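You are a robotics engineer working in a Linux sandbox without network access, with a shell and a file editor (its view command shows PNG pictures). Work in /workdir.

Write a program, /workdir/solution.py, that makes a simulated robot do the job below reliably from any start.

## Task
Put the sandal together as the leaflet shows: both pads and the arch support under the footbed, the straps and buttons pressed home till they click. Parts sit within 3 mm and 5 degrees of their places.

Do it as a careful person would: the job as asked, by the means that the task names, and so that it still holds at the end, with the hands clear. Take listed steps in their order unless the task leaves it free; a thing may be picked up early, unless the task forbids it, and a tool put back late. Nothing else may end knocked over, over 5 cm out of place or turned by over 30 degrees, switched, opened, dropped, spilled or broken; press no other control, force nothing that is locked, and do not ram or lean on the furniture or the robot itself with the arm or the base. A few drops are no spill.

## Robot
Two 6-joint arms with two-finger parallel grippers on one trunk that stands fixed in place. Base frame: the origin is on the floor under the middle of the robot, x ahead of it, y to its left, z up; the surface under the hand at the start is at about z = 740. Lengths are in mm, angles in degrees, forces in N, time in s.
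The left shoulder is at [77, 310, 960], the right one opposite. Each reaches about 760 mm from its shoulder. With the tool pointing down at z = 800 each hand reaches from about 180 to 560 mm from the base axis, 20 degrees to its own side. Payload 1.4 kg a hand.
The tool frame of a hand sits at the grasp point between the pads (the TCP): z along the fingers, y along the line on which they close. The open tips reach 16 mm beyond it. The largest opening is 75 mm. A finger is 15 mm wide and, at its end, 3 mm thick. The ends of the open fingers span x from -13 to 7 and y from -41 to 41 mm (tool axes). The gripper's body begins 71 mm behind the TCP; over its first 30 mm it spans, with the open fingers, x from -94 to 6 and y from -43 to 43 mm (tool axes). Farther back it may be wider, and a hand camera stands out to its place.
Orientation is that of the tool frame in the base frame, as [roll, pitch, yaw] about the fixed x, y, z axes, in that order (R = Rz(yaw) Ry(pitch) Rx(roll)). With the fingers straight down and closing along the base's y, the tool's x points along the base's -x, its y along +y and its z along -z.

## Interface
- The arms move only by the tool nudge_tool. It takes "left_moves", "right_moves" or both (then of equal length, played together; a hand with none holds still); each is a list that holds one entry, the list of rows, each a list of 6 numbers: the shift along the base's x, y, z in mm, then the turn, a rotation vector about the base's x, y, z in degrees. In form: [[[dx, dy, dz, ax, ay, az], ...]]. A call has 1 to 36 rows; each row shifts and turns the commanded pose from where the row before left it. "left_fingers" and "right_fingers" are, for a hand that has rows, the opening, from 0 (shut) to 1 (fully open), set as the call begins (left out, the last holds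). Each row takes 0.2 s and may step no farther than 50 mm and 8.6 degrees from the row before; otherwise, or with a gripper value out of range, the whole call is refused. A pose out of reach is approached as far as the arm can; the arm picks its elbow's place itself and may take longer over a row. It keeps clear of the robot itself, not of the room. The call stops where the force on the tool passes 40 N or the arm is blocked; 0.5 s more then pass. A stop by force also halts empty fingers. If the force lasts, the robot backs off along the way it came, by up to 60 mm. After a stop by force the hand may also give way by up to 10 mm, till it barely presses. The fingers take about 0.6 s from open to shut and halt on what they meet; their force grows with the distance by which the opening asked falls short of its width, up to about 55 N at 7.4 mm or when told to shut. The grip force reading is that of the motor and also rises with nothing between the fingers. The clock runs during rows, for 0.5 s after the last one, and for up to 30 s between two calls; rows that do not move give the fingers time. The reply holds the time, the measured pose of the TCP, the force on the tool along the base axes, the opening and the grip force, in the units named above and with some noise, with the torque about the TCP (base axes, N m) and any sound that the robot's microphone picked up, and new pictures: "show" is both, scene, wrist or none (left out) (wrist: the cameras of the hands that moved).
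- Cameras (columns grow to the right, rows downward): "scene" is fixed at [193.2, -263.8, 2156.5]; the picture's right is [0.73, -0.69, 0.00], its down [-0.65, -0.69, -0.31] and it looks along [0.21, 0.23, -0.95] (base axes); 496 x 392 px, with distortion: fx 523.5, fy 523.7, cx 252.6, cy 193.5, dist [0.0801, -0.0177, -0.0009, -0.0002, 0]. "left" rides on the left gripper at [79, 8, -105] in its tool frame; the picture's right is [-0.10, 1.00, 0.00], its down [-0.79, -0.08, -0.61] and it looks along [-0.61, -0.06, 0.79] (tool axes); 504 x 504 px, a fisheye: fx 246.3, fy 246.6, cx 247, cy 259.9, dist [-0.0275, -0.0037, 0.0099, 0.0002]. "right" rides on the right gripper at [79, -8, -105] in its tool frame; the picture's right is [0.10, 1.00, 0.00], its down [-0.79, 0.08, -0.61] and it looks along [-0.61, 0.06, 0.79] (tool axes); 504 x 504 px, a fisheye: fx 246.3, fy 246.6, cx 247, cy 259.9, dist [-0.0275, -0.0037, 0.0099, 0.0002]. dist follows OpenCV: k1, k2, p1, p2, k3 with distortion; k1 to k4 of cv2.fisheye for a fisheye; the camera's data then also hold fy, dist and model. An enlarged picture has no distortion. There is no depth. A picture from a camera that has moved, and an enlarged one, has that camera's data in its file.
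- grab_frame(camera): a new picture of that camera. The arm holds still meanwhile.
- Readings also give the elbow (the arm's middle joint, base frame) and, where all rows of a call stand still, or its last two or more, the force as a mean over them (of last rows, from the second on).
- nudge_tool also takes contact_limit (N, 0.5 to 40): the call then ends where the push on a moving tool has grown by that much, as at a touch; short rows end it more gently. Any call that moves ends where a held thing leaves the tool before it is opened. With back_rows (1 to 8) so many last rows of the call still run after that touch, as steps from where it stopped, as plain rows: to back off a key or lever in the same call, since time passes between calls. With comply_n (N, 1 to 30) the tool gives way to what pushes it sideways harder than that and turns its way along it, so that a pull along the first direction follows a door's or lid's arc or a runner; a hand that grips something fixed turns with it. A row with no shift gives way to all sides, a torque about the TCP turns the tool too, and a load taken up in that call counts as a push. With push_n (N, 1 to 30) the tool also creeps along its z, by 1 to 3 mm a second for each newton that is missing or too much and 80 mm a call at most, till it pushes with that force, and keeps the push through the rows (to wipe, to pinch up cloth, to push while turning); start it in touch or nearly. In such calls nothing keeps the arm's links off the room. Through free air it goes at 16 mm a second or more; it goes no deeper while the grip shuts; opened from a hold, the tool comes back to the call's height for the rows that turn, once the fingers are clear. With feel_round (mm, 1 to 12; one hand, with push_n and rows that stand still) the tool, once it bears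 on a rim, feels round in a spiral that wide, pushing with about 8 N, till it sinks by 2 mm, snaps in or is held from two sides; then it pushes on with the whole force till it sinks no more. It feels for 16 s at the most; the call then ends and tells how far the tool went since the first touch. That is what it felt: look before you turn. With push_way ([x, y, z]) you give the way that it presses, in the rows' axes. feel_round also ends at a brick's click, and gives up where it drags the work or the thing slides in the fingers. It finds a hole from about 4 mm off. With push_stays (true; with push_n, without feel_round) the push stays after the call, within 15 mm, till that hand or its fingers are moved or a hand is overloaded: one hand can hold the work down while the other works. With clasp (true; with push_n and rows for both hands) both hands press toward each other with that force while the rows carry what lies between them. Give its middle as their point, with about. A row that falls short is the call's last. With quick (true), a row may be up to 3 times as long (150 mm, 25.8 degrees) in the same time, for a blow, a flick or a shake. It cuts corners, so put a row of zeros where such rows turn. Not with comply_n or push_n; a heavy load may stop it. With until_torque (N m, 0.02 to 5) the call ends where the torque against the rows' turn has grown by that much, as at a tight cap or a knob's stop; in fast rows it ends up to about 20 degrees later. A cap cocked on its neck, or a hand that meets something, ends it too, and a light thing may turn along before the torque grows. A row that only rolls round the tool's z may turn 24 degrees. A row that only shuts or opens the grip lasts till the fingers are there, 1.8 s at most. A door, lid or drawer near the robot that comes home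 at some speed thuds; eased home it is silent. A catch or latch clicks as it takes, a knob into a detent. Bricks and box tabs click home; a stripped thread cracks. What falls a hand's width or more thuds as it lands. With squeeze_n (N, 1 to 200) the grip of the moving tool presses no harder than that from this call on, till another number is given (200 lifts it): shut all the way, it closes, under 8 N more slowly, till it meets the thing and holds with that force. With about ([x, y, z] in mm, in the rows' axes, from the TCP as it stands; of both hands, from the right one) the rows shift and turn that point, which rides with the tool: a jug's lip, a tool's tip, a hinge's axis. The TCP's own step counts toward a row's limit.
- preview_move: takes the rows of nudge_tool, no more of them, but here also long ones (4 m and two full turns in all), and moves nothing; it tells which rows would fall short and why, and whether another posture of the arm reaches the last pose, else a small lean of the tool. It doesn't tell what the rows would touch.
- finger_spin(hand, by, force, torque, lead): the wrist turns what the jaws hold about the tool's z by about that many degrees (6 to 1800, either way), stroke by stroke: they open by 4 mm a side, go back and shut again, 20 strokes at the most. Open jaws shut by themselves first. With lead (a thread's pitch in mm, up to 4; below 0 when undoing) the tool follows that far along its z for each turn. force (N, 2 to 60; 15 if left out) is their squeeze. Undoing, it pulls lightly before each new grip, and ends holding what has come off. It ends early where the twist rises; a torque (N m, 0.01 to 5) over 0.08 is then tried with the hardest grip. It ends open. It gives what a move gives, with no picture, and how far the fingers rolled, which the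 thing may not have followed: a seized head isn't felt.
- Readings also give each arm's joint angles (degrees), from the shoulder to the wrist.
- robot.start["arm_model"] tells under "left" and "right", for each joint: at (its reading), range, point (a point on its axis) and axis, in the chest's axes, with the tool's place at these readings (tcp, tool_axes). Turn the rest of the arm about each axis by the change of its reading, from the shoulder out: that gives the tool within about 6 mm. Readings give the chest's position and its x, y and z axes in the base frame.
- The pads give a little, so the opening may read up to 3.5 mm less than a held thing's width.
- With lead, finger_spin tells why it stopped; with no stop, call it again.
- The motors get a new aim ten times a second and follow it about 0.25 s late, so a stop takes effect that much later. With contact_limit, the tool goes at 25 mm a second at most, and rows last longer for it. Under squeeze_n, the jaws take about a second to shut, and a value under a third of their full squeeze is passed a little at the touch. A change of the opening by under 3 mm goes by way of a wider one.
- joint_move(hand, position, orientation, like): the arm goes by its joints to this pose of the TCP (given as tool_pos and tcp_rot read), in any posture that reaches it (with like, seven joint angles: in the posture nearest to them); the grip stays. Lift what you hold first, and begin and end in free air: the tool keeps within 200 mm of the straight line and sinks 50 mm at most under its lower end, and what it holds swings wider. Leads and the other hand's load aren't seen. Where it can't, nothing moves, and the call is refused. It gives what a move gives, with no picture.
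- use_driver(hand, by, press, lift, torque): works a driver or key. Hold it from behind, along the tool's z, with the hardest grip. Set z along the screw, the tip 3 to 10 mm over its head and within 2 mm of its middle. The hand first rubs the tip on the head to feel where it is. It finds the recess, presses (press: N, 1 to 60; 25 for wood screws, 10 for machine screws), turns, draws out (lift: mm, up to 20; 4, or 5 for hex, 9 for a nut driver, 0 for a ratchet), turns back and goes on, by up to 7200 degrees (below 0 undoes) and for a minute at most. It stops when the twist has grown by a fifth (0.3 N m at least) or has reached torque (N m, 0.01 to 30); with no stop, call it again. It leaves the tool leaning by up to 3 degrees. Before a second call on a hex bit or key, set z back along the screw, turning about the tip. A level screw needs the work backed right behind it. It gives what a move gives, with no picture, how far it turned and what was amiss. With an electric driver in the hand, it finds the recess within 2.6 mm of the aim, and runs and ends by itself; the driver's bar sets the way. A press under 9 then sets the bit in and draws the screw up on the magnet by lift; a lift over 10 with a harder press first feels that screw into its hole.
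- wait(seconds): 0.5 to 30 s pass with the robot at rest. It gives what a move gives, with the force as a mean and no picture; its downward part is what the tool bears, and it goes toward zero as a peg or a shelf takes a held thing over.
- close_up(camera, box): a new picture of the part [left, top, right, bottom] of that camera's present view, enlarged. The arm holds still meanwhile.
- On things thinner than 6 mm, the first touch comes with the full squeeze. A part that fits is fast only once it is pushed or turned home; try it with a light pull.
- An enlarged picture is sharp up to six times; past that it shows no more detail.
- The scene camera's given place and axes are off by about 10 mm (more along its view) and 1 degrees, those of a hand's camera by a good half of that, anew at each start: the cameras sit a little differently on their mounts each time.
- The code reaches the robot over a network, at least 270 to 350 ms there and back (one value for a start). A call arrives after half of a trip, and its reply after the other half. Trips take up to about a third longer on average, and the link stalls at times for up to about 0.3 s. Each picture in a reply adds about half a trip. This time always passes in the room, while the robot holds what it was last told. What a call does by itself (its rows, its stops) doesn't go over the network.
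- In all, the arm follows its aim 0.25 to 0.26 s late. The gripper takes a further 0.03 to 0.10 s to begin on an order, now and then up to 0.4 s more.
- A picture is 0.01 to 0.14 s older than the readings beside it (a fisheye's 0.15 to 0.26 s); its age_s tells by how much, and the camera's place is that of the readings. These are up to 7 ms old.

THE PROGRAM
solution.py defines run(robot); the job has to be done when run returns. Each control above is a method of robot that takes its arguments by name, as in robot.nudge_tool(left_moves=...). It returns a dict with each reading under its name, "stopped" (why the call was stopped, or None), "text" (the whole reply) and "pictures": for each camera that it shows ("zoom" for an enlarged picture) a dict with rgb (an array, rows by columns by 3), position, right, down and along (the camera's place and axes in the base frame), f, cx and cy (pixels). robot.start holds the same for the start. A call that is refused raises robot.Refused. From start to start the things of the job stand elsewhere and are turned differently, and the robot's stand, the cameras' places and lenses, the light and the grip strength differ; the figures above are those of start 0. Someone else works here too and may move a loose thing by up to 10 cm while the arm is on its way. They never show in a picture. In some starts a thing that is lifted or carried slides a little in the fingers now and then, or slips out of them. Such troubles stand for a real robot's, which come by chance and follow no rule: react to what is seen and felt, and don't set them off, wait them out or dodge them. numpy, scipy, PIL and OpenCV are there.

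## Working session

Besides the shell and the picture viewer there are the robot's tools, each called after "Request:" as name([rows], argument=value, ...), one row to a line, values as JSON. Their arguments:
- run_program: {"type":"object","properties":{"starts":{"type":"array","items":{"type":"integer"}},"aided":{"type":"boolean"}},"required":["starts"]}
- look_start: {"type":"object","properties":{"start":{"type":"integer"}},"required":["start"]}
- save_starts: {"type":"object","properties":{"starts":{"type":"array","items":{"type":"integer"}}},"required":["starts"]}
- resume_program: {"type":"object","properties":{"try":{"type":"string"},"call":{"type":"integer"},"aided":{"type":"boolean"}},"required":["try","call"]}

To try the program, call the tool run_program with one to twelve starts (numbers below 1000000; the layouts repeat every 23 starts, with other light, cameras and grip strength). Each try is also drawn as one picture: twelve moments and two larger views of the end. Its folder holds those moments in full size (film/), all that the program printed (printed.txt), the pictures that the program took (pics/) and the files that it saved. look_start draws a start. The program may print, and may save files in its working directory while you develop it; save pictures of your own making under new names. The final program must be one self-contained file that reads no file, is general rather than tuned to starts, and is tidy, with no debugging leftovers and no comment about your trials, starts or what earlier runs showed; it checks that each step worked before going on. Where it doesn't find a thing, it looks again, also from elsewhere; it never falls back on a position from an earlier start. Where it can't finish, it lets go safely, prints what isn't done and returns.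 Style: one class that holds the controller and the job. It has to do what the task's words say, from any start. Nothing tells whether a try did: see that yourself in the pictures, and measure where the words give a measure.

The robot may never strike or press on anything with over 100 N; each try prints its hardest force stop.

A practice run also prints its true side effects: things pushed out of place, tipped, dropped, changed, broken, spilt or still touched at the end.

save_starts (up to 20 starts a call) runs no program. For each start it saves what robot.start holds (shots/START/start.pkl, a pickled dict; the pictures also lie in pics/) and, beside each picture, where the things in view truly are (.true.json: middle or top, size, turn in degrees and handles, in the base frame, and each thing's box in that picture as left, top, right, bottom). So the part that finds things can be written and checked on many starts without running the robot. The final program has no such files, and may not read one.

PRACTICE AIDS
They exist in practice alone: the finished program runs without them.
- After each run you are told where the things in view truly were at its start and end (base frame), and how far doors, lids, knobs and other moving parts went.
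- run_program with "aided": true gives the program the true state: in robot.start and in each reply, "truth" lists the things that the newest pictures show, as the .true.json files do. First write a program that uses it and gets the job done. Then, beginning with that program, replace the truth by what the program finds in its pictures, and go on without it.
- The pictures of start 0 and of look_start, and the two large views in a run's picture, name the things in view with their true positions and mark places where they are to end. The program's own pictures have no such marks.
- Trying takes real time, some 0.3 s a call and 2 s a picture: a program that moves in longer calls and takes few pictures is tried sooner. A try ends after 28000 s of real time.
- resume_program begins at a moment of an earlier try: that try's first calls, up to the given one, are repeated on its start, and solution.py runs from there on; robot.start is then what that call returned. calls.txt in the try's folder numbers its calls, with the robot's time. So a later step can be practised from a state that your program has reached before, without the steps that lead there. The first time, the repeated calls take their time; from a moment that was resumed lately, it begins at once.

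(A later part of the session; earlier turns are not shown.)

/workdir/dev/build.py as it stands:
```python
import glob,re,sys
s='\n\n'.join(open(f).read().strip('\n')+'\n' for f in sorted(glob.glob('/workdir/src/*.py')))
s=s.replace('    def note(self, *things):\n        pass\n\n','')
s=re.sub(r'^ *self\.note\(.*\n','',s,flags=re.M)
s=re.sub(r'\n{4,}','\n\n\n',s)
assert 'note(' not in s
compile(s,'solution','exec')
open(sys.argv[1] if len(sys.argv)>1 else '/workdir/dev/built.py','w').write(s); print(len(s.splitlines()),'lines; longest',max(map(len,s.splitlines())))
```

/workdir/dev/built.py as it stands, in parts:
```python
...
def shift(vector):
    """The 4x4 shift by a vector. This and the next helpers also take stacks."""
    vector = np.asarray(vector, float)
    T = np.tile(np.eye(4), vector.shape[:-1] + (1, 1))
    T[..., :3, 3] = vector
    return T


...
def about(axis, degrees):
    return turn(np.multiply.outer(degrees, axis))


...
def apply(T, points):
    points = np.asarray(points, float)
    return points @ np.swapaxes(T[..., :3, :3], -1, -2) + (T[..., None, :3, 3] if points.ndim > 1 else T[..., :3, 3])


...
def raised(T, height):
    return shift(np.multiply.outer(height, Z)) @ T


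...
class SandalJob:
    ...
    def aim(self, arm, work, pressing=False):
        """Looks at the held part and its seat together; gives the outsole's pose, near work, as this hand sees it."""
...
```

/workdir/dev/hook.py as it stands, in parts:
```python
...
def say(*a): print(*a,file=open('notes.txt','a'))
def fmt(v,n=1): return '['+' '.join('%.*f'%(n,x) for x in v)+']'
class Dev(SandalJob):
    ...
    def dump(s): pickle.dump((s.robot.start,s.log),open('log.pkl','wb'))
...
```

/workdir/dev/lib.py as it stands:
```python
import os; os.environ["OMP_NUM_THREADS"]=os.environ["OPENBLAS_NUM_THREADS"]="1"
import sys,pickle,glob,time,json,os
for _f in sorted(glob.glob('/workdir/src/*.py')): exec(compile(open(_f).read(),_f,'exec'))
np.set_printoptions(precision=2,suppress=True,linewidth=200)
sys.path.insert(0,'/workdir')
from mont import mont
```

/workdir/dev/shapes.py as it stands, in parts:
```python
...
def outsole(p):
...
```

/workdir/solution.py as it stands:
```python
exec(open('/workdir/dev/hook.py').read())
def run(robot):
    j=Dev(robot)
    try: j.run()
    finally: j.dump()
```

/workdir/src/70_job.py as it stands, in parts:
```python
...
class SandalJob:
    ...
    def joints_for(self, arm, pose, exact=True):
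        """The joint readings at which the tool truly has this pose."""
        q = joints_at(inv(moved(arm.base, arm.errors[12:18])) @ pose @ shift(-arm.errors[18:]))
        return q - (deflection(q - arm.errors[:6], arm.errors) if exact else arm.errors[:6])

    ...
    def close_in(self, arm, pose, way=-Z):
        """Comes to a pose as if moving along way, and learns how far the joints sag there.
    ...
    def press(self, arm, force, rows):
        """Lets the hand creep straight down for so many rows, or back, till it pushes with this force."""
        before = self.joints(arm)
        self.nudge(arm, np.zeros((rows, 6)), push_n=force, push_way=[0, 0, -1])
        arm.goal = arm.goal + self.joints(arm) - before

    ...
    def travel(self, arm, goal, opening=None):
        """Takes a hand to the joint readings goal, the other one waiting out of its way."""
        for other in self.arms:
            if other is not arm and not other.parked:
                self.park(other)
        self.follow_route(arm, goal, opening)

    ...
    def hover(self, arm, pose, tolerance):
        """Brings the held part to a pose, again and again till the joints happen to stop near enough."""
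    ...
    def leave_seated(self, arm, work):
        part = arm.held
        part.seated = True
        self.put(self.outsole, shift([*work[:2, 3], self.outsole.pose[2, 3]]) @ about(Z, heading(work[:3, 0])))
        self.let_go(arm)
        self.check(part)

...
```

```bash
cd /workdir; cat > dev/sol_faults.py <<'EOF'
exec(open('/workdir/dev/hook.py').read())
class Faulty(Dev):
    def __init__(s,robot):
        super().__init__(robot); r=np.random.default_rng(int(abs(robot.start['left_force'][0]*1e3+robot.start['right_tool_pos'][0]*100))); s.r=r
        def off(d): return shift(np.r_[apply(about(Z,r.uniform(0,360)),X*d)[:2],0])
        st=s.steps; k=r.permutation(3); b=r.permutation(2)
        s.wrong={st[r.integers(3)].name:[off(r.uniform(3,6))], 'footbed':[shift((2.8*r.choice([-1,1]),0,0)) if r.random()<.5 else off(8)@about(Z,r.uniform(-6,6))],
                 st[4+k[0]].name:[off(r.uniform(4,7))], st[7+b[0]].name:[off(r.uniform(4,7))]}
        s.deaf={st[4+k[1]].name,st[7+b[1]].name}
    def listen(s,arm):
        if arm.held and arm.held.name in s.deaf and 'snap' in (s.readings.get('heard') or ''):
            s.deaf.remove(arm.held.name); say('FAULT deaf'); print('FAULT deaf',arm.held.name); return
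        super().listen(arm)
    def seat(s,arm,fold):
        part=arm.held
        if not s.wrong.get(part.name): return super().seat(arm,fold)
        D=s.wrong[part.name].pop(); say('FAULT',part.name,fmt(D[:3,3])); print('FAULT',part.name); work=s.outsole.pose
        over=lambda h: raised(work@part.seat@D@fold,part.entry+h)
        s.travel(arm,s.joints_for(arm,over(26)@arm.grip)); s.close_in(arm,over(18)@arm.grip); s.close_in(arm,over(8)@arm.grip)
        work=s.aim(arm,work); s.hover(arm,over(4),1); s.press(arm,4,6); s.leave_seated(arm,work)
def run(robot):
    j=Faulty(robot)
    try: j.run()
    finally: j.dump()
EOF
cp dev/sol_faults.py solution.py; python dev/build.py
```

```text
1989 lines; longest 152
```

Request:
run_program(starts=[322,323,324,325,326,327], aided=true)

```text
start 322: the program ran to its end; ended at 3133 s after 1189 calls; force stops 0; side effects: none; picture: runs/034_start322/film.png
truly, at the start (base frame, mm): sandal outsole middle [620.0, -55.0, 749.0], turned -93.0 degrees; heel pad middle [669.0, 268.0, 756.0], turned -96.0 degrees; ball pad middle [475.0, 54.0, 747.0], turned -180.0 degrees; arch support middle [499.0, 393.0, 756.0], turned -149.0 degrees; footbed middle [591.0, 300.0, 758.0], turned -93.0 degrees; instep strap middle [492.0, -323.0, 792.0], turned -166.0 degrees; middle strap middle [475.0, -85.0, 776.0], turned 164.0 degrees; toe strap middle [695.0, -385.0, 766.0], turned -178.0 degrees; strap button middle [483.0, -243.0, 755.0], turned 9.0 degrees; strap button middle [458.0, -178.0, 746.0], turned -131.0 degrees; footbed board middle [536.0, 305.0, 744.0], turned -95.0 degrees; strap board middle [530.0, -357.0, 750.0], turned -92.0 degrees
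truly, at the end (base frame, mm): sandal outsole middle [474.0, -89.0, 749.0], turned 137.0 degrees; footbed middle [474.0, -89.0, 761.0], turned 137.0 degrees; instep strap middle [482.0, -86.0, 792.0], turned -43.0 degrees; middle strap middle [445.0, -61.0, 785.0], turned 137.0 degrees; toe strap middle [411.0, -34.0, 776.0], turned -43.0 degrees; strap button middle [471.0, -96.0, 834.0], turned -75.0 degrees; strap button middle [445.0, -61.0, 822.0], turned 152.0 degrees; strap board middle [530.0, -357.0, 750.0], turned -92.0 degrees; footbed board middle [536.0, 305.0, 744.0], turned -95.0 degrees
FAULT heel pad
Setback: the heel pad does not sit in its place.
FAULT footbed
Setback: the footbed does not sit in its place.
FAULT deaf toe strap
FAULT middle strap
FAULT deaf button of the middle strap
Setback: something has popped out.
FAULT button of the instep strap
Setback: the button of the instep strap does not sit in its place.
Setback: the button of the instep strap is not where it was seen.
Setback: the button of the instep strap is not where it was seen.
Setback: the button of the instep strap is not where it was seen.
Setback: the button of the instep strap is not where it was seen.
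Setback: the button of the instep strap is not where it was seen.
Setback: the button of the instep strap is not where it was seen.
Not done: button of the instep strap

start 323: the program ran to its end; ended at 2128 s after 864 calls; force stops 6, the hardest at 63 N; side effects: sa instep button is still touched; sa middle is still touched; sa toe is still touched; picture: runs/034_start323/film.png
truly, at the start (base frame, mm): sandal outsole middle [542.0, -188.0, 749.0], turned -102.0 degrees; heel pad middle [270.0, -112.0, 747.0], turned -152.0 degrees; ball pad middle [319.0, 10.0, 756.0], turned -40.0 degrees; arch support middle [404.0, -99.0, 747.0], turned 15.0 degrees; footbed middle [368.0, 226.0, 758.0], turned -5.0 degrees; instep strap middle [442.0, -660.0, 757.0], turned 118.0 degrees; middle strap middle [367.0, -549.0, 785.0], turned -2.0 degrees; toe strap middle [293.0, -242.0, 766.0], turned 137.0 degrees; strap button middle [262.0, -544.0, 755.0], turned 29.0 degrees; strap button middle [221.0, -572.0, 746.0], turned -179.0 degrees; strap board middle [395.0, -517.0, 750.0], turned -88.0 degrees; footbed board middle [444.0, 126.0, 744.0], turned -84.0 degrees
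truly, at the end (base frame, mm): sandal outsole middle [377.0, -535.0, 768.0], turned -108.0 degrees; footbed middle [377.0, -536.0, 779.0], turned -108.0 degrees; instep strap middle [368.0, -531.0, 810.0], turned 72.0 degrees; middle strap middle [300.0, -546.0, 782.0], turned -178.0 degrees; toe strap middle [351.0, -617.0, 788.0], turned 72.0 degrees; strap button middle [284.0, -583.0, 791.0], turned -53.0 degrees; strap button middle [331.0, -214.0, 746.0], turned -98.0 degrees; strap board middle [408.0, -521.0, 750.0], turned -86.0 degrees; footbed board middle [444.0, 126.0, 744.0], turned -84.0 degrees
FAULT arch support
Setback: the arch support does not sit in its place.
Setback: the footbed has slipped out of the left hand.
FAULT footbed
Setback: the footbed does not sit in its place.
FAULT toe strap
Setback: the toe strap does not sit in its place.
Setback: the instep strap has slipped out of the right hand.
FAULT deaf instep strap
FAULT button of the middle strap
Setback: the button of the middle strap does not sit in its place.
Setback: the outsole is not where it was seen.
Setback: something has popped out.
Setback: stopped in row 4 (right hand): the force on the tool passed its limit at 52 N (the readings are from after the stop); the commanded pose is now the measured one.
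Setback: something has popped out.
Setback: the right hand does not get where it should.
Setback: stopped in row 5 (right hand): the force on the tool passed its limit at 41 N (the readings are from after the stop); the commanded pose is now the measured one.
Setback: the right hand does not get where it should.
Setback: stopped in row 3 (right hand): the force on the tool passed its limit at 46 N (the readings are from after the stop); the commanded pose is now the measured one.
Setback: the right hand does not get where it should.
Setback: stopped in row 3 (right hand): the force on the tool passed its limit at 41 N (the readings are from after the stop); the commanded pose is now the measured one.
Setback: the right hand does not get where it should.
Not done: button of the instep strap

start 324: the program ran to its end; ended at 2590 s after 1034 calls; force stops 0; side effects: none; picture: runs/034_start324/film.png
truly, at the start (base frame, mm): sandal outsole middle [596.0, -181.0, 749.0], turned 89.0 degrees; heel pad middle [328.0, 105.0, 747.0], turned -107.0 degrees; ball pad middle [418.0, -162.0, 747.0], turned 119.0 degrees; arch support middle [486.0, 276.0, 753.0], turned 92.0 degrees; footbed middle [530.0, 96.0, 758.0], turned 162.0 degrees; instep strap middle [344.0, -347.0, 783.0], turned -101.0 degrees; middle strap middle [331.0, -243.0, 776.0], turned -8.0 degrees; toe strap middle [683.0, -422.0, 766.0], turned 136.0 degrees; strap button middle [400.0, -241.0, 746.0], turned 159.0 degrees; strap button middle [521.0, -355.0, 746.0], turned 3.0 degrees; footbed board middle [529.0, 118.0, 744.0], turned -87.0 degrees; strap board middle [497.0, -535.0, 750.0], turned -93.0 degrees
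truly, at the end (base frame, mm): sandal outsole middle [517.0, -168.0, 749.0], turned -73.0 degrees; footbed middle [517.0, -169.0, 761.0], turned -73.0 degrees; instep strap middle [509.0, -166.0, 792.0], turned -74.0 degrees; middle strap middle [528.0, -207.0, 785.0], turned -73.0 degrees; toe strap middle [543.0, -248.0, 776.0], turned 107.0 degrees; strap button middle [528.0, -207.0, 822.0], turned -12.0 degrees; strap button middle [495.0, -172.0, 834.0], turned 73.0 degrees; strap board middle [496.0, -534.0, 750.0], turned -93.0 degrees; footbed board middle [529.0, 118.0, 744.0], turned -87.0 degrees
FAULT heel pad
Setback: the heel pad does not sit in its place.
Setback: the arch support is not where it was seen.
FAULT footbed
FAULT middle strap
Setback: the middle strap does not sit in its place.
FAULT deaf instep strap
FAULT deaf button of the middle strap
FAULT button of the instep strap
Setback: the button of the instep strap does not sit in its place.
Setback: the button of the instep strap is not where it was seen.
Setback: the button of the instep strap is not where it was seen.
Setback: the button of the instep strap is not where it was seen.
Setback: the button of the instep strap is not where it was seen.
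Setback: the button of the instep strap is not where it was seen.
Setback: the button of the instep strap is not where it was seen.
Setback: the button of the instep strap is not where it was seen.
Not done: button of the instep strap

start 325: the program ran to its end; ended at 2029 s after 790 calls; force stops 0; side effects: none; picture: runs/034_start325/film.png
truly, at the start (base frame, mm): sandal outsole middle [468.0, -36.0, 749.0], turned -175.0 degrees; heel pad middle [273.0, 120.0, 747.0], turned -140.0 degrees; ball pad middle [611.0, 107.0, 747.0], turned -146.0 degrees; arch support middle [375.0, 74.0, 756.0], turned -24.0 degrees; footbed middle [368.0, 449.0, 749.0], turned -50.0 degrees; instep strap middle [423.0, -382.0, 792.0], turned 76.0 degrees; middle strap middle [446.0, -203.0, 776.0], turned -95.0 degrees; toe strap middle [577.0, -379.0, 771.0], turned -123.0 degrees; strap button middle [315.0, -305.0, 755.0], turned 99.0 degrees; strap button middle [438.0, -455.0, 755.0], turned 124.0 degrees; strap board middle [436.0, -410.0, 750.0], turned -88.0 degrees; footbed board middle [438.0, 208.0, 744.0], turned -90.0 degrees
truly, at the end (base frame, mm): sandal outsole middle [385.0, -44.0, 749.0], turned -29.0 degrees; footbed middle [385.0, -44.0, 761.0], turned -29.0 degrees; instep strap middle [378.0, -49.0, 792.0], turned 152.0 degrees; middle strap middle [420.0, -64.0, 785.0], turned -28.0 degrees; toe strap middle [460.0, -83.0, 776.0], turned -28.0 degrees; strap button middle [378.0, -49.0, 836.0], turned -93.0 degrees; strap button middle [420.0, -64.0, 822.0], turned 155.0 degrees; footbed board middle [438.0, 208.0, 744.0], turned -90.0 degrees; strap board middle [436.0, -410.0, 750.0], turned -88.0 degrees
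FAULT arch support
Setback: the arch support does not sit in its place.
FAULT footbed
Setback: the footbed does not sit in its place.
FAULT deaf middle strap
FAULT instep strap
Setback: the instep strap does not sit in its place.
FAULT deaf button of the middle strap
FAULT button of the instep strap
Setback: the button of the instep strap does not sit in its place.
The sandal is put together.

start 326: the program ran to its end; ended at 2603 s after 1059 calls; force stops 0; side effects: none; picture: runs/034_start326/film.png
truly, at the start (base frame, mm): sandal outsole middle [463.0, -162.0, 749.0], turned -12.0 degrees; heel pad middle [429.0, 2.0, 747.0], turned 74.0 degrees; ball pad middle [390.0, 355.0, 754.0], turned 42.0 degrees; arch support middle [318.0, 111.0, 756.0], turned 96.0 degrees; footbed middle [499.0, 234.0, 758.0], turned -86.0 degrees; instep strap middle [258.0, -226.0, 783.0], turned -147.0 degrees; middle strap middle [310.0, -381.0, 760.0], turned -30.0 degrees; toe strap middle [523.0, -492.0, 771.0], turned -17.0 degrees; strap button middle [291.0, -544.0, 755.0], turned 178.0 degrees; strap button middle [424.0, -487.0, 755.0], turned -58.0 degrees; strap board middle [388.0, -412.0, 750.0], turned -90.0 degrees; footbed board middle [388.0, 208.0, 744.0], turned -90.0 degrees
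truly, at the end (base frame, mm): sandal outsole middle [327.0, -58.0, 749.0], turned 121.0 degrees; footbed middle [327.0, -58.0, 761.0], turned 121.0 degrees; instep strap middle [336.0, -58.0, 792.0], turned -59.0 degrees; middle strap middle [307.0, -24.0, 785.0], turned -58.0 degrees; toe strap middle [282.0, 12.0, 776.0], turned -59.0 degrees; strap button middle [307.0, -24.0, 822.0], turned -60.0 degrees; strap button middle [345.0, -69.0, 780.0], turned -157.0 degrees; footbed board middle [388.0, 208.0, 744.0], turned -90.0 degrees; strap board middle [388.0, -412.0, 750.0], turned -90.0 degrees
FAULT arch support
Setback: the arch support does not sit in its place.
FAULT footbed
FAULT middle strap
Setback: the middle strap does not sit in its place.
Setback: the middle strap is not where it was seen.
FAULT deaf instep strap
FAULT button of the middle strap
Setback: the button of the middle strap does not sit in its place.
Setback: the button of the instep strap is not where it was seen.
Setback: no hand reaches the button of the instep strap.
Setback: no hand reaches the button of the instep strap.
Setback: no hand reaches the button of the instep strap.
Setback: no hand reaches the button of the instep strap.
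Setback: no hand reaches the button of the instep strap.
Setback: no hand reaches the button of the instep strap.
Setback: no hand reaches the button of the instep strap.
Not done: button of the instep strap

start 327: the program ran to its end; ended at 2743 s after 1058 calls; force stops 0; side effects: none; picture: runs/034_start327/film.png
truly, at the start (base frame, mm): sandal outsole middle [398.0, -45.0, 749.0], turned -32.0 degrees; heel pad middle [646.0, -94.0, 747.0], turned 1.0 degrees; ball pad middle [253.0, 158.0, 747.0], turned 99.0 degrees; arch support middle [365.0, 240.0, 756.0], turned -12.0 degrees; footbed middle [547.0, 228.0, 758.0], turned -136.0 degrees; instep strap middle [615.0, -265.0, 783.0], turned 21.0 degrees; middle strap middle [368.0, -490.0, 785.0], turned 114.0 degrees; toe strap middle [393.0, -271.0, 771.0], turned -32.0 degrees; strap button middle [393.0, -564.0, 746.0], turned 2.0 degrees; strap button middle [374.0, -405.0, 755.0], turned 175.0 degrees; footbed board middle [453.0, 258.0, 744.0], turned -92.0 degrees; strap board middle [438.0, -412.0, 750.0], turned -90.0 degrees
truly, at the end (base frame, mm): sandal outsole middle [373.0, -39.0, 749.0], turned -134.0 degrees; footbed middle [373.0, -39.0, 761.0], turned -135.0 degrees; instep strap middle [370.0, -30.0, 792.0], turned 46.0 degrees; middle strap middle [344.0, -66.0, 785.0], turned -134.0 degrees; toe strap middle [316.0, -100.0, 776.0], turned -135.0 degrees; strap button middle [317.0, -74.0, 776.0], turned -126.0 degrees; strap button middle [344.0, -66.0, 822.0], turned 34.0 degrees; footbed board middle [453.0, 258.0, 744.0], turned -92.0 degrees; strap board middle [438.0, -412.0, 750.0], turned -90.0 degrees
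FAULT heel pad
Setback: the heel pad does not sit in its place.
FAULT footbed
Setback: the footbed does not sit in its place.
FAULT toe strap
Setback: the toe strap does not sit in its place.
FAULT deaf middle strap
FAULT deaf button of the middle strap
Setback: something has popped out.
FAULT button of the instep strap
Setback: the button of the instep strap does not sit in its place.
Setback: the button of the instep strap is not where it was seen.
Setback: the button of the instep strap is not where it was seen.
Setback: no hand reaches the button of the instep strap.
Setback: no hand reaches the button of the instep strap.
Setback: no hand reaches the button of the instep strap.
Setback: the button of the instep strap is not where it was seen.
Not done: button of the instep strap
```

```bash
cd /workdir; ls; wc -l src/*.py; ls runs | tail -20
```

```text
__pycache__
dev
mont.py
o1.txt
o2.txt
pics
runs
shots
solution.py
src
start0
tab.py
tab2.py
   145 src/10_geom.py
   180 src/20_solid.py
   219 src/30_parts.py
   123 src/40_arm.py
   258 src/50_vision.py
    51 src/60_room.py
  1036 src/70_job.py
  2012 total
031_start309
031_start310
031_start311
031_start312
031_start313
032_start306
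033_start314
033_start315
033_start316
033_start317
033_start318
033_start319
033_start320
033_start321
034_start322
034_start323
034_start324
034_start325
034_start326
034_start327
```

```bash
cd /workdir; cat src/70_job.py
```

```text
# ---------------------------------------------------------------- the job

# Where the right hand looks at the table from (x, y, z, pitch, yaw, lean); the left hand mirrors them.
LOOKOUTS = [(240, -300, 1010, 3, 0, 0), (290, -310, 1000, 0, -70, 12), (350, -330, 1000, 5, 80, -32),
            (490, -320, 1090, 38, 60, -15), (460, -310, 1060, 30, 0, 0), (520, -110, 1090, 35, -60, 0),
            (300, -110, 1010, 8, 15, 0), (310, -240, 900, -8, -15, 0)]
APPROACH = 35.0  # from how far back a hand comes to a part, or with it to its place
REGRIP = 14.0  # the cost of setting a part down on its way
PULL = 11.0  # a sole that costs more to grip is first drawn nearer
PATIENCE = 7  # how many attempts in a row may end with no further part in place
RISES = [(0, 0), (50, 0), (110, 20), (190, 60)]  # up and toward the shoulder, at either end of a way


class SandalJob:
    def __init__(self, robot):
        self.robot = robot
        self.readings = robot.start
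        self.arms = [self.make_arm(hand, side) for hand, side in zip(HANDS, (1, -1))]
        self.outsole = make_outsole()
        self.steps = make_steps()
        self.footbed = self.steps[3]
        self.boards = [make_board(), make_board()]
        self.leaflet = make_leaflet()
        self.parts = [self.outsole] + self.steps
        self.sockets = np.zeros(MAP_SIZE, bool)
        self.chest = np.array(robot.start["chest position"])
        self.anchors, self.sightings, self.dead_ends = [], [], []
        self.setbacks = (RuntimeError, robot.Refused)

    def make_arm(self, hand, side):
        start = self.robot.start
        pivots = start["arm_model"][hand]["point"]
        arm = Record(hand=hand, side=side, base=shift(np.add(start["chest position"], [*pivots[0][:2], pivots[1][2]])),
                     errors=USUAL_ERRORS.copy(), lag=np.zeros(6), sag=np.zeros(6), samples=0, parked=False,
                     held=None, grip=None, span=0.0, picked_at=None, lens=start["pictures"][hand], grey=np.full(3, 110, np.float32))
        arm.goal = self.joints(arm)
        arm.mount = frame(CAMERA_AT * [1, side, 1], *(inv(self.read_tool(arm)) @ camera_pose(arm.lens))[:3, :3].T)
        return arm

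    # ------------------------------------------------------------ readings and motion

    def read_tool(self, arm):
        roll, pitch, yaw = self.readings[f"{arm.hand}_tcp_rot"]
        return shift(self.readings[f"{arm.hand}_tool_pos"]) @ about(Z, yaw) @ about(Y, pitch) @ about(X, roll)

    def joints(self, arm):
        return joints_at(inv(arm.base) @ self.read_tool(arm))

    def width(self, arm):
        return self.readings[f"{arm.hand}_gripper_width"]

    def tool(self, arm, q=None):
        """Where the tool truly is, now or at these joint readings."""
        return true_tool(arm.base, self.joints(arm) if q is None else q, arm.errors)

    def joints_for(self, arm, pose, exact=True):
        """The joint readings at which the tool truly has this pose."""
        q = joints_at(inv(moved(arm.base, arm.errors[12:18])) @ pose @ shift(-arm.errors[18:]))
        return q - (deflection(q - arm.errors[:6], arm.errors) if exact else arm.errors[:6])

    def nudge(self, arm, rows, opening=None, **options):
        """Plays rows of any number. A stop, a row that falls short or the loss of the held part is a setback."""
        if opening is not None:
            options[f"{arm.hand}_fingers"] = float(np.clip(opening / FULL_OPENING, 0, 1))
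        for first in range(0, len(rows), 36):
            options[f"{arm.hand}_moves"] = [np.round(rows[first:first + 36], 4).tolist()]
            self.readings = self.robot.nudge_tool(**options)
            self.listen(arm)
            if arm.held and self.width(arm) < arm.span / 2:
                part, arm.held = arm.held, None
                raise RuntimeError(f"the {part.name} has slipped out of the {arm.hand} hand")
            if self.readings["stopped"]:
                raise RuntimeError(self.readings["stopped"])
            if "out of reach" in self.readings["text"]:
                raise RuntimeError(f"the {arm.hand} arm cannot go there")

    def listen(self, arm):
        """A snap tells that the held part has clicked home; after a pop, any fastened part may be loose."""
        heard = self.readings.get("heard") or ""
        if "snap" in heard and arm.held and arm.held.clicks:
            arm.held.seated = True
        if "pop" in heard:
            for part in self.steps:
                part.doubted = part.seated and part.clicks
            raise RuntimeError("something has popped out")

    def start_afresh(self, arm):
        """Counts further moves from where the hand is, wherever its command lies."""
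        arm.goal, arm.sag, arm.samples = self.joints(arm), np.zeros(6), 0

    def drive(self, arm, path, opening=None):
        """Plays joint readings, one a row. The command leads each joint by its sag and by its friction."""
        commands = [arm.goal + arm.sag + arm.lag]
        for q in path:
            arm.lag = np.where(np.abs(q - arm.goal) > 0.04, np.sign(q - arm.goal) * FRICTION, arm.lag)
            arm.goal = q
            commands.append(q + arm.sag + arm.lag)
        poses = chain(commands)[:, 6]
        rows = gap(poses[1:], poses[:-1])
        parts = np.int32(np.maximum(np.linalg.norm(rows[:, :3], axis=1) / 49, np.linalg.norm(rows[:, 3:], axis=1) / 8.5)) + 1
        self.nudge(arm, np.repeat(rows / parts[:, None], parts, 0), opening)

    def glide(self, arm, pose, pace=10.0):
        """Goes along a straight line, by pace in each row."""
        start = self.tool(arm, arm.goal)
        step = gap(pose, start)
        rows = int(max(norm(step[:3]) / pace, norm(step[3:]) / 4)) + 1
        self.drive(arm, self.joints_for(arm, moved(start, np.outer(np.arange(1, rows + 1) / rows, step))))

    def close_in(self, arm, pose, way=-Z):
        """Comes to a pose as if moving along way, and learns how far the joints sag there.

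        Every joint takes a run-up, so that its friction is known.
        """
        q = self.joints_for(arm, pose)
        run_up = np.where(self.joints_for(arm, shift(way) @ pose) < q, -RUN_UP, RUN_UP)
        self.drive(arm, [q - run_up, q - run_up / 2, q])
        if norm((self.tool(arm) - pose)[:3, 3]) > 30:
            raise RuntimeError(f"the {arm.hand} hand does not get where it should")
        arm.samples = min(arm.samples + 1, 4)
        short = (arm.goal - self.joints(arm)) / arm.samples
        arm.sag, arm.goal = arm.sag + short, arm.goal - short

    def press(self, arm, force, rows):
        """Lets the hand creep straight down for so many rows, or back, till it pushes with this force."""
        before = self.joints(arm)
        self.nudge(arm, np.zeros((rows, 6)), push_n=force, push_way=[0, 0, -1])
        arm.goal = arm.goal + self.joints(arm) - before

    def set_fingers(self, arm, opening):
        self.nudge(arm, np.zeros((3, 6)), opening)

    def joint_path(self, arm, stations):
        """Joint readings from here through the stations, one for each row."""
        path = [arm.goal]
        for q in stations:
            poses = chain(np.linspace(path[-1], q, 21))[:, 6]
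            steps = gap(poses[1:], poses[:-1])
            rows = 20 * max(np.linalg.norm(steps[:, :3], axis=1).max() / 40, np.linalg.norm(steps[:, 3:], axis=1).max() / 7)
            path += list(np.linspace(path[-1], q, int(rows) + 2)[1:])
        return np.array(path[1:])

    def lifted(self, arm, q, up, back):
        tool = self.tool(arm, q)
        inward = unit((arm.base - tool)[:3, 3] * [1, 1, 0])
        return np.clip(self.joints_for(arm, shift(Z * up + inward * back) @ tool), LOW + 1, HIGH - 1) if up else q

    def route(self, arm, goal):
        """Stations of a short way to the joint readings goal that keeps clear of everything."""
        start, room = self.joints(arm), self.room(arm)
        points = HAND + OPENS * FULL_OPENING * 0.6
        if arm.held:
            points = np.vstack([points, apply(inv(arm.grip), arm.held.skin[:100])])
        firsts, lasts = ([self.lifted(arm, q, *rise) for rise in RISES] for q in (start, goal))
        routes = np.array([[start, a, b, c, goal] for a in firsts for c in lasts
                           for b in ((a + c) / 2, self.lookout(arm, 0), np.r_[(a + c)[0] / 2, self.lookout(arm, 0)[1:]])])
        tools = self.tool(arm, np.linspace(routes[:, :-1], routes[:, 1:], 10, axis=2))
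        steps = gap(tools[:, :, 1:], tools[:, :, :-1])
        length = np.linalg.norm(steps * [1, 1, 1, 2, 2, 2], axis=-1)
        lack = MARGINS[-1] - clearance(room, apply(tools[:, :, 1:], points)).min(-1)
        return routes[(length * (1 + (np.minimum(lack, 70) / 16) ** 4)).sum((1, 2)).argmin(), 1:]

    def travel(self, arm, goal, opening=None):
        """Takes a hand to the joint readings goal, the other one waiting out of its way."""
        for other in self.arms:
            if other is not arm and not other.parked:
                self.park(other)
        self.follow_route(arm, goal, opening)

    def follow_route(self, arm, goal, opening=None):
        arm.parked = False
        self.start_afresh(arm)
        self.drive(arm, [*self.joint_path(arm, self.route(arm, goal)), goal], opening)

    def park(self, arm):
        self.follow_route(arm, self.lookout(arm, 0))
        arm.parked = True

    def lookout(self, arm, k):
        x, y, z, pitch, yaw, lean = LOOKOUTS[k]
        return self.joints_for(arm, shift((x, -y * arm.side, z)) @ about(Y, -pitch) @ down(-yaw * arm.side, lean))

    # ------------------------------------------------------------ free space

    def standing(self, without=()):
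        """The parts whose places are known and that no hand holds."""
        held = [part for arm in self.arms if arm.held for part in self.with_contents(arm.held)]
        away = [part.name for part in (*without, *held)]
        return [part for part in self.parts if part.pose is not None and part.name not in away]

    def with_contents(self, part):
        return [part] + [other for other in self.steps if other.seated and part is self.outsole]

    def load(self, part):
        """The loose parts that lie on the outsole, if it is this part."""
        outline = area(apply(part.pose, part.skin))
        return [other for other in self.to_do() if part is self.outsole and outline[cells(apply(other.pose, other.middle))]]

    def table_top(self):
        """The cells that are surely on the table: those between the things that were clearly seen on it."""
        things = self.boards + [part for part in self.standing() if part.clear]
        return area(np.vstack([apply(thing.pose, thing.skin[:400]) for thing in things]))

    def leaflet_heights(self):
        top = self.leaflet.shape.V.max(0)
        x, y = np.moveaxis((np.moveaxis(np.indices(MAP_SIZE), 0, -1) * CELL + MAP_CORNER - self.leaflet.pose[:2, 3]) @ self.leaflet.pose[:2, :2], -1, 0)
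        return np.float32(TABLE + np.clip(x / top[0], 0, 1) * top[2] * (np.abs(y) < top[1] + 3))

    def ground(self):
        """The heights of all that stays in place. Far from the known table there may be walls."""
        heights = np.full(MAP_SIZE, TABLE, np.float32)
        if self.leaflet.pose is not None:
            shoulders = area(np.array([(0, -330), (0, 330), (200, 330), (200, -330)]))
            known = area(np.argwhere(self.table_top() | shoulders)[::20] * CELL + MAP_CORNER)
            heights += np.maximum(0, distance_to(known) - 70) ** 2 / 25
            for board in self.boards:
                heights[area(apply(board.pose, board.shape.V))] = BOARD_TOP
            heights[self.sockets] = SOCKET_TOP
            heights = np.maximum(heights, self.leaflet_heights())
        heights[area(self.chest + box(*CHEST, 1000))] = self.chest[2] + CHEST[1, 2]
        return heights

    def heights(self, without=()):
        heights = self.ground()
        for part in self.standing(without):
            on_map(heights, apply(part.pose, part.skin))
        return heights

    def room(self, arm, without=()):
        """What a hand has to keep clear of, the other hand in its waiting place included."""
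        heights = self.heights(without)
        other = self.arms[arm is self.arms[0]]
        heights[area(apply(self.tool(other, self.lookout(other, 0)), HAND))] = 1300
        return swell(heights)

    def settled(self, part, T):
        """A measured pose, raised or lowered till the part rests on what is under it."""
        points = apply(T, part.skin)
        under = cv2.erode(self.heights(self.with_contents(part) + self.load(part)), np.ones((5, 5)))
        return raised(T, np.clip((under[cells(points)] - points[:, 2]).max(), -10, 10))

    def vantage(self, part, earlier=()):
        """A hand and its joint readings for a good look at a part, from elsewhere than the earlier views."""
        best, point = (np.inf, None, None), apply(part.pose, part.middle)
        pitch, yaw, distance = (a.ravel() for a in np.meshgrid([-20, 0, 15, 30, 45], range(-90, 91, 30), [0, 50, 110, 200]))
        distance = distance + max(210, 2.2 * part.radius)
        for arm in self.arms:
            turns = about(Z, heading(point - arm.base[:3, 3])) @ about(Y, -pitch) @ about(Z, yaw) @ down()
            poses = shift(point) @ turns @ shift(-apply(arm.mount, np.outer(distance, (0, -0.3, 0.95))))
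            q = self.joints_for(arm, poses)
            toward = unit((poses @ arm.mount)[:, :3, 3] - point)
            room = self.room(arm, [part])
            free = clearance(room, apply(poses, HAND + OPENS * FULL_OPENING)).min(-1)
            sight = clearance(room, point + toward[:, None] * np.outer(distance, np.linspace(0.12, 0.9, 25))[..., None]).min(-1)
            cost = strain(q) + (44 - free) ** 2 / 100 + 10 * np.clip(1 - sight / 12, 0, 2) + distance / 50 + 10 * (1 - toward[:, 2]) + arm.parked
            for view in earlier:
                cost += 8 * np.exp(-(np.linalg.norm(toward - unit(view.pose[:3, 3] - point), axis=1) / 0.6) ** 2)
            if cost.min() < best[0] and not arm.held:
                best = (cost.min(), arm, q[cost.argmin()])
        return best[1:]

    # ------------------------------------------------------------ pictures

    def view(self, arm, cam):
        """A hand camera's picture, with the joint readings and the opening that belong to it."""
        view = make_view(cam, self.tool(arm) @ arm.mount)
        view.arm, view.q, view.width = arm, self.joints(arm), self.width(arm)
        view.mask = self.robot_mask(view)
        view.grey, view.likeness, view.unexplained = arm.grey, {}, 1 - view.mask
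        return view

    def robot_mask(self, view):
        """Where the robot itself, or the rim of the lens, fills a view."""
        to_camera = inv(view.pose)
        clouds = [apply(inv(view.arm.mount), piece) for piece in hand_pieces(view.width)[2:-1]]
        edges = np.linspace(*CHEST[:, 1], 12)
        clouds += [apply(to_camera, self.chest + box((CHEST[0, 0], a, CHEST[0, 2]), (CHEST[1, 0], b, CHEST[1, 2]), 40))
< truncated lines 278-737 >
...(arm), others)

    def look_at_hand(self, arm):
        return [self.look_at(arm, surroundings(arm.held, self.held_pose(arm)))]

    def held_pose(self, arm):
        return self.tool(arm) @ inv(arm.grip)

    def withdraw(self, arm, opening, distance=APPROACH):
        """Opens the fingers and backs away. A hand that bore on the part sinks as it opens, and first rises again."""
        arm.held, tool = None, self.tool(arm)
        self.set_fingers(arm, opening)
        self.start_afresh(arm)
        self.glide(arm, tool)
        self.glide(arm, tool @ shift(-distance * Z), 7)

    def let_go(self, arm):
        self.withdraw(arm, self.width(arm) + LEEWAY)

    def leave_standing(self, arm):
        """Opens the fingers as wide as there is room round the held part, and backs away till they are clear of it."""
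        room, tool, points = self.room(arm), self.tool(arm), cKDTree(apply(arm.held.pose, arm.held.skin))
        openings = np.minimum(self.width(arm) + LEEWAY * np.array([1, 1.6, 2.4, 3.2]), FULL_OPENING)
        hands = apply(tool, HAND + OPENS * openings[:, None, None])
        opening = openings[np.argmax(np.minimum(points.query(hands)[0].min(-1), 11) + 3 * np.minimum(clearance(room, hands).min(-1), 4))]
        distances = APPROACH + np.array([0, 12, 24])
        ends = tool @ shift(-np.outer(distances, Z))
        nearness = points.query(apply(ends, HAND + OPENS * opening))[0].min(-1)
        costs = self.tightness(arm, room, ends, np.full(3, opening)) + strain(self.joints_for(arm, ends))
        self.note("leave", arm.held, Record(opening=opening, nearness=nearness.round(), costs=costs.round()))
        self.withdraw(arm, opening, distances[np.argmin(costs - np.minimum(nearness, 25))])

    def set_down(self, arm, pose):
        part = arm.held
        self.travel(arm, self.joints_for(arm, raised(pose, 28) @ arm.grip))
        self.close_in(arm, raised(pose, 20) @ arm.grip)
        if self.measure_grip(arm, self.look_at_hand(arm)):
            self.close_in(arm, raised(pose, 10) @ arm.grip)
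        self.press(arm, 6, 10)
        self.note("down", part, Record(pose=pose))
        self.put(part, self.settled(part, self.held_pose(arm)))
        self.leave_standing(arm)

    def aim(self, arm, work, pressing=False):
        """Looks at the held part and its seat together; gives the outsole's pose, near work, as this hand sees it."""
        part, views = arm.held, [self.picture(arm)]
        if part is not self.footbed:
            points = np.vstack([surroundings(part, self.held_pose(arm)), surroundings(part, work @ part.seat)])
            views.append(self.close_up(arm, apply(inv(views[0].pose), points)))
        if not pressing:
            self.check_grip(arm, views)
        for view in views:
            view.blockers = [triangles(part.shape, inv(view.pose) @ self.held_pose(arm))]
        found = fit_large(self.whole(self.outsole).shape, work, views)
        self.note("aim", part, found)
        if found.share < 0.35:
            raise RuntimeError("the outsole is not where it was seen")
        return found.pose

    def hover(self, arm, pose, tolerance):
        """Brings the held part to a pose, again and again till the joints happen to stop near enough."""
        feet = arm.held.skin[arm.held.skin[:, 2] < 3][:60]
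        for count in range(12):
            self.close_in(arm, pose @ arm.grip)
            off = apply(self.held_pose(arm), feet) - apply(pose, feet)
            if np.linalg.norm(off[:, :2], axis=1).max() < tolerance * (1 + count / 6) and abs(off[:, 2].mean()) < 2.5:
                return

    def has_entered(self, arm, work):
        """Whether the held part has sunk into its place on the outsole, as far as the fingertips let it, rather than onto a rim."""
        part = arm.held
        off, tips = (self.held_pose(arm) - work @ part.seat)[:3, 3], apply(arm.grip, HAND + OPENS * arm.span)[:, 2].min()
        self.note("entered", part, Record(pose=work @ part.seat))
        return off[2] < max(part.proud, part.entry - max(tips - 1.5, 1)) and norm(off[:2]) < 7

    def press_home(self, arm):
        """Presses the held part, which has entered its place, harder and harder till it clicks."""
        for force in arm.held.forces:
            if not arm.held.seated:
                self.press(arm, force, 6)
                self.note("pushed", arm.held, Record(pose=self.outsole.pose @ arm.held.seat))
        self.press(arm, 6, 4)

    def leave_seated(self, arm, work):
        part = arm.held
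        part.seated = True
        self.put(self.outsole, shift([*work[:2, 3], self.outsole.pose[2, 3]]) @ about(Z, heading(work[:3, 0])))
        self.let_go(arm)
        self.check(part)

    def seat(self, arm, fold):
        """Puts the held part into its place on the outsole, and presses it home.

        Where no click is heard, the part is lifted for another try; if the outsole comes up with it, it is fast all the same.
        """
        part, work = arm.held, self.outsole.pose

        def over(height):
            return raised(work @ part.seat @ fold, part.entry + height)

        self.travel(arm, self.joints_for(arm, over(26) @ arm.grip))
        self.close_in(arm, over(18) @ arm.grip)
        if part is not self.footbed:
            work = self.aim(arm, work)
        at_rest, entered = work, False
        for _ in range(4):
            self.close_in(arm, over(6) @ arm.grip)
            work = self.aim(arm, work)
            if entered and self.has_entered(arm, work) and ((work - at_rest) @ part.seat)[2, 3] > 4:
                part.seated = True
                self.press(arm, 6, 10)
                return self.leave_seated(arm, work)
            self.hover(arm, over(4), part.tolerance)
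            self.note("ready", part, Record(pose=over(-part.entry)))
            self.press(arm, 8, 7)
            self.note("touch", part, Record(pose=over(-part.entry)))
            entered = part.seated or self.has_entered(arm, self.aim(arm, work, True))
            if entered and part.clicks:
                self.press_home(arm)
            if part.seated or (entered and not part.clicks):
                return self.leave_seated(arm, work)
            self.glide(arm, raised(self.tool(arm), (over(14) @ arm.grip - self.tool(arm))[2, 3]), 5)
            arm.samples = 0
        raise RuntimeError(f"the {part.name} does not go into its place")

    def misfit(self, part, views):
        """How far the views show a part from its place, each view being set right by the outsole."""
        work, rest = self.outsole.pose, self.whole(self.outsole, part).shape
        due, aligned = work @ part.seat, []
        for view in views:
            view.blockers = [triangles(part.top, inv(view.pose) @ due)]
            found = fit_large(rest, work, [view])
            pose = work @ inv(found.pose) @ view.pose
            aligned.append(make_view(view.cam, pose, [triangles(rest, inv(pose) @ work)] * part.clicks, view.mask))
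            self.note("align", part, found)
        found = best_of((fit(part.top, T, aligned, (3, 2, 1.5, 1, 0.7), (3, 6), slack=0.4) for T in jogged(due, 4)), 0.85)
        off = np.linalg.norm(apply(found.pose, part.top.V) - apply(due, part.top.V), axis=1).max()
        self.note("check", part, Record(off=off, share=found.share))
        return off if found.share > 0.5 else np.inf

    def in_place(self, part):
        """Whether a part is seen to sit in its place; before it says no, it also looks from elsewhere."""
        limit, views = 6 if part.clicks else 3, self.inspect(part, 35)
        return self.misfit(part, views) < limit or self.misfit(part, self.inspect(part, 35, views)) < limit

    def check(self, part):
        if not self.in_place(part):
            part.seated = False
            raise RuntimeError(f"the {part.name} does not sit in its place")

    def carry(self, arm, plan, seating):
        """Chooses among the places of a plan for the held part; gives its pose there and whether that is a goal.

        Where none can be reached with this grip, the part goes back to where it was.
        """
        part = arm.held
        efforts = self.efforts(part, plan.places, arm, arm.grip[None], np.array([arm.span + LEEWAY]), self.room(arm))[:, 0] + plan.rest[:, None]
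        efforts[:plan.goals] += seating
        if efforts.min(initial=np.inf) == np.inf:
            return self.settled(part, arm.picked_at @ inv(arm.grip)), False
        place, fold = np.unravel_index(efforts.argmin(), efforts.shape)
        self.note("place", part, Record(place=place, goals=plan.goals, cost=efforts.min()))
        return plan.places[place] @ part.folds[fold], place < plan.goals

    def bring(self, part, goals=None, costs=None, reserved=None):
        """Takes a part to one of the goals, or else into its seat. Where the grip has to change, it is set down on the way.

        A part that stands in its seat already is only pressed home.
        """
        seating = part.seating if goals is None else np.zeros(len(part.grips))
        to_seat = goals is None
        if to_seat:
            goals, costs = raised(self.outsole.pose @ part.seat, part.entry)[None], np.zeros(1)
            part.seated = part.doubted = False
        for _ in range(7):
            self.locate(part)
            near = to_seat and norm((part.pose - goals[0])[:2, 3]) < 12
            if near and not part.clicks and self.in_place(part):
                part.seated = True
                return self.put(self.outsole, self.outsole.pose)
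            plan = self.prospects(part, goals, costs, seating, reserved)
            hand, k, fold = np.unravel_index(plan.picks.argmin(), plan.picks.shape)
            self.note("plan", part, Record(hand=hand, k=k, cost=plan.picks.min(), ease=plan.ease, skew=part.ways.costs[k]))
            if plan.picks.min() == np.inf and plan.ease < PULL / 3:
                self.dead_ends += [self.outsole.pose] * to_seat
                raise RuntimeError(f"no hand can take the {part.name} to its place")
            if part.hooks and len(self.with_contents(part)) == 1 and (plan.ease > PULL or plan.picks.min() == np.inf):
                cost, *pull = self.best_pull(part)
                self.note("pull", part, Record(cost=cost))
                if cost < plan.ease + 1.5 * PULL:
                    self.pull(part, *pull)
                    continue
            if plan.picks.min() == np.inf:
                raise RuntimeError(f"no hand reaches the {part.name}")
            arm = self.arms[hand]
            reached = self.grasp(part, arm, k, part.folds[fold])
            if near and part.clicks and self.has_entered(arm, self.aim(arm, self.outsole.pose)):
                self.press_home(arm)
                return self.leave_seated(arm, self.outsole.pose)
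            self.lift(arm, reached)
            pose, arrived = self.carry(arm, plan, seating[part.ways.grip[k]])
            if arrived and to_seat:
                return self.seat(arm, inv(goals[0]) @ pose)
            self.set_down(arm, pose)
            if arrived:
                return None
        raise RuntimeError(f"the {part.name} does not get any nearer to its place")

    def to_do(self):
        return [part for part in self.steps if not part.seated]

    def place_outsole(self):
        """Brings the outsole to where the hands can work on it, clearing that place first.

        It stays where it is while a loose part lies on it, and a sandal half done is less readily moved.
        """
        for _ in range(6):
            poses, costs, distances = self.work_places()
            best = costs.argmin()
            self.note("work", self.outsole, Record(pose=poses[best], cost=costs[best], stay=costs[0]))
            if self.load(self.outsole) or costs[0] < costs[best] + REGRIP * (1 + 2 * self.footbed.seated):
                return
            if distances[best].min() < 12:
                reserved = distance_to(area(apply(poses[best], self.outsole.skin))) < 60
                part = self.to_do()[distances[best].argmin()]
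                goals = self.stopovers(part, reserved)
                self.bring(part, goals, np.zeros(len(goals)), reserved)
            else:
                free = np.argsort(np.where(distances.min(1) < 12, np.inf, costs))[:60]
                self.bring(self.outsole, poses[free], costs[free])
                return

    def on_top(self, part):
        above = self.with_contents(self.outsole)[1:] + self.load(self.outsole)
        return part.seated and not any(part.name in other.covers for other in above)

    def review(self):
        """Measures where the outsole lies, and makes sure that the topmost of its parts are still in place."""
        self.locate(self.outsole)
        for part in filter(self.on_top, self.steps):
            self.check(part)

    def put_aside(self, arm):
        """Sets the held part down well away from the outsole, in case that has been moved."""
        part = arm.held
        places = self.stopovers(part, distance_to(area(apply(self.outsole.pose, self.outsole.skin))) < 60)
        self.set_down(arm, self.carry(arm, Record(places=places, rest=np.zeros(len(places)), goals=0), 0)[0])

    def free_hands(self):
        """Takes the hands out of whatever they were doing, setting down what they hold."""
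        for arm in self.arms:
            if arm.held and arm.held.seated:
                self.start_afresh(arm)
                self.let_go(arm)
            if not arm.parked and self.outsole.pose is not None:
                self.start_afresh(arm)
                self.drive(arm, self.joint_path(arm, [self.lifted(arm, arm.goal, 20, 0)]))
            if arm.held:
                self.put_aside(arm)

    def assemble(self):
        self.survey()
        if self.to_do():
            self.place_outsole()
        self.review()
        for part in self.steps:
            if not part.seated or (part.doubted and self.on_top(part)):
                self.bring(part)
        self.review()

    def attempt(self, *actions):
        """Does the actions in turn; tells whether they went without a setback."""
        try:
            for action in actions:
                action()
        except self.setbacks as setback:
            print(f"Setback: {setback}.")
            return False
        return True

    def retire(self):
        self.free_hands()
        for arm in self.arms:
            self.park(arm)

    def run(self):
        done, fewest, stalls = False, len(self.steps), 0
        while not done and stalls < PATIENCE:
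            done = self.attempt(self.free_hands, self.assemble)
            stalls = 0 if len(self.to_do()) < fewest else stalls + 1
            fewest = min(fewest, len(self.to_do()))
        any(self.attempt(self.retire) for _ in range(3))
        if done:
            print("The sandal is put together.")
        else:
            print("Not done:", ", ".join(part.name for part in self.to_do()) or "the last look at the sandal")


def run(robot):
    SandalJob(robot).run()
```

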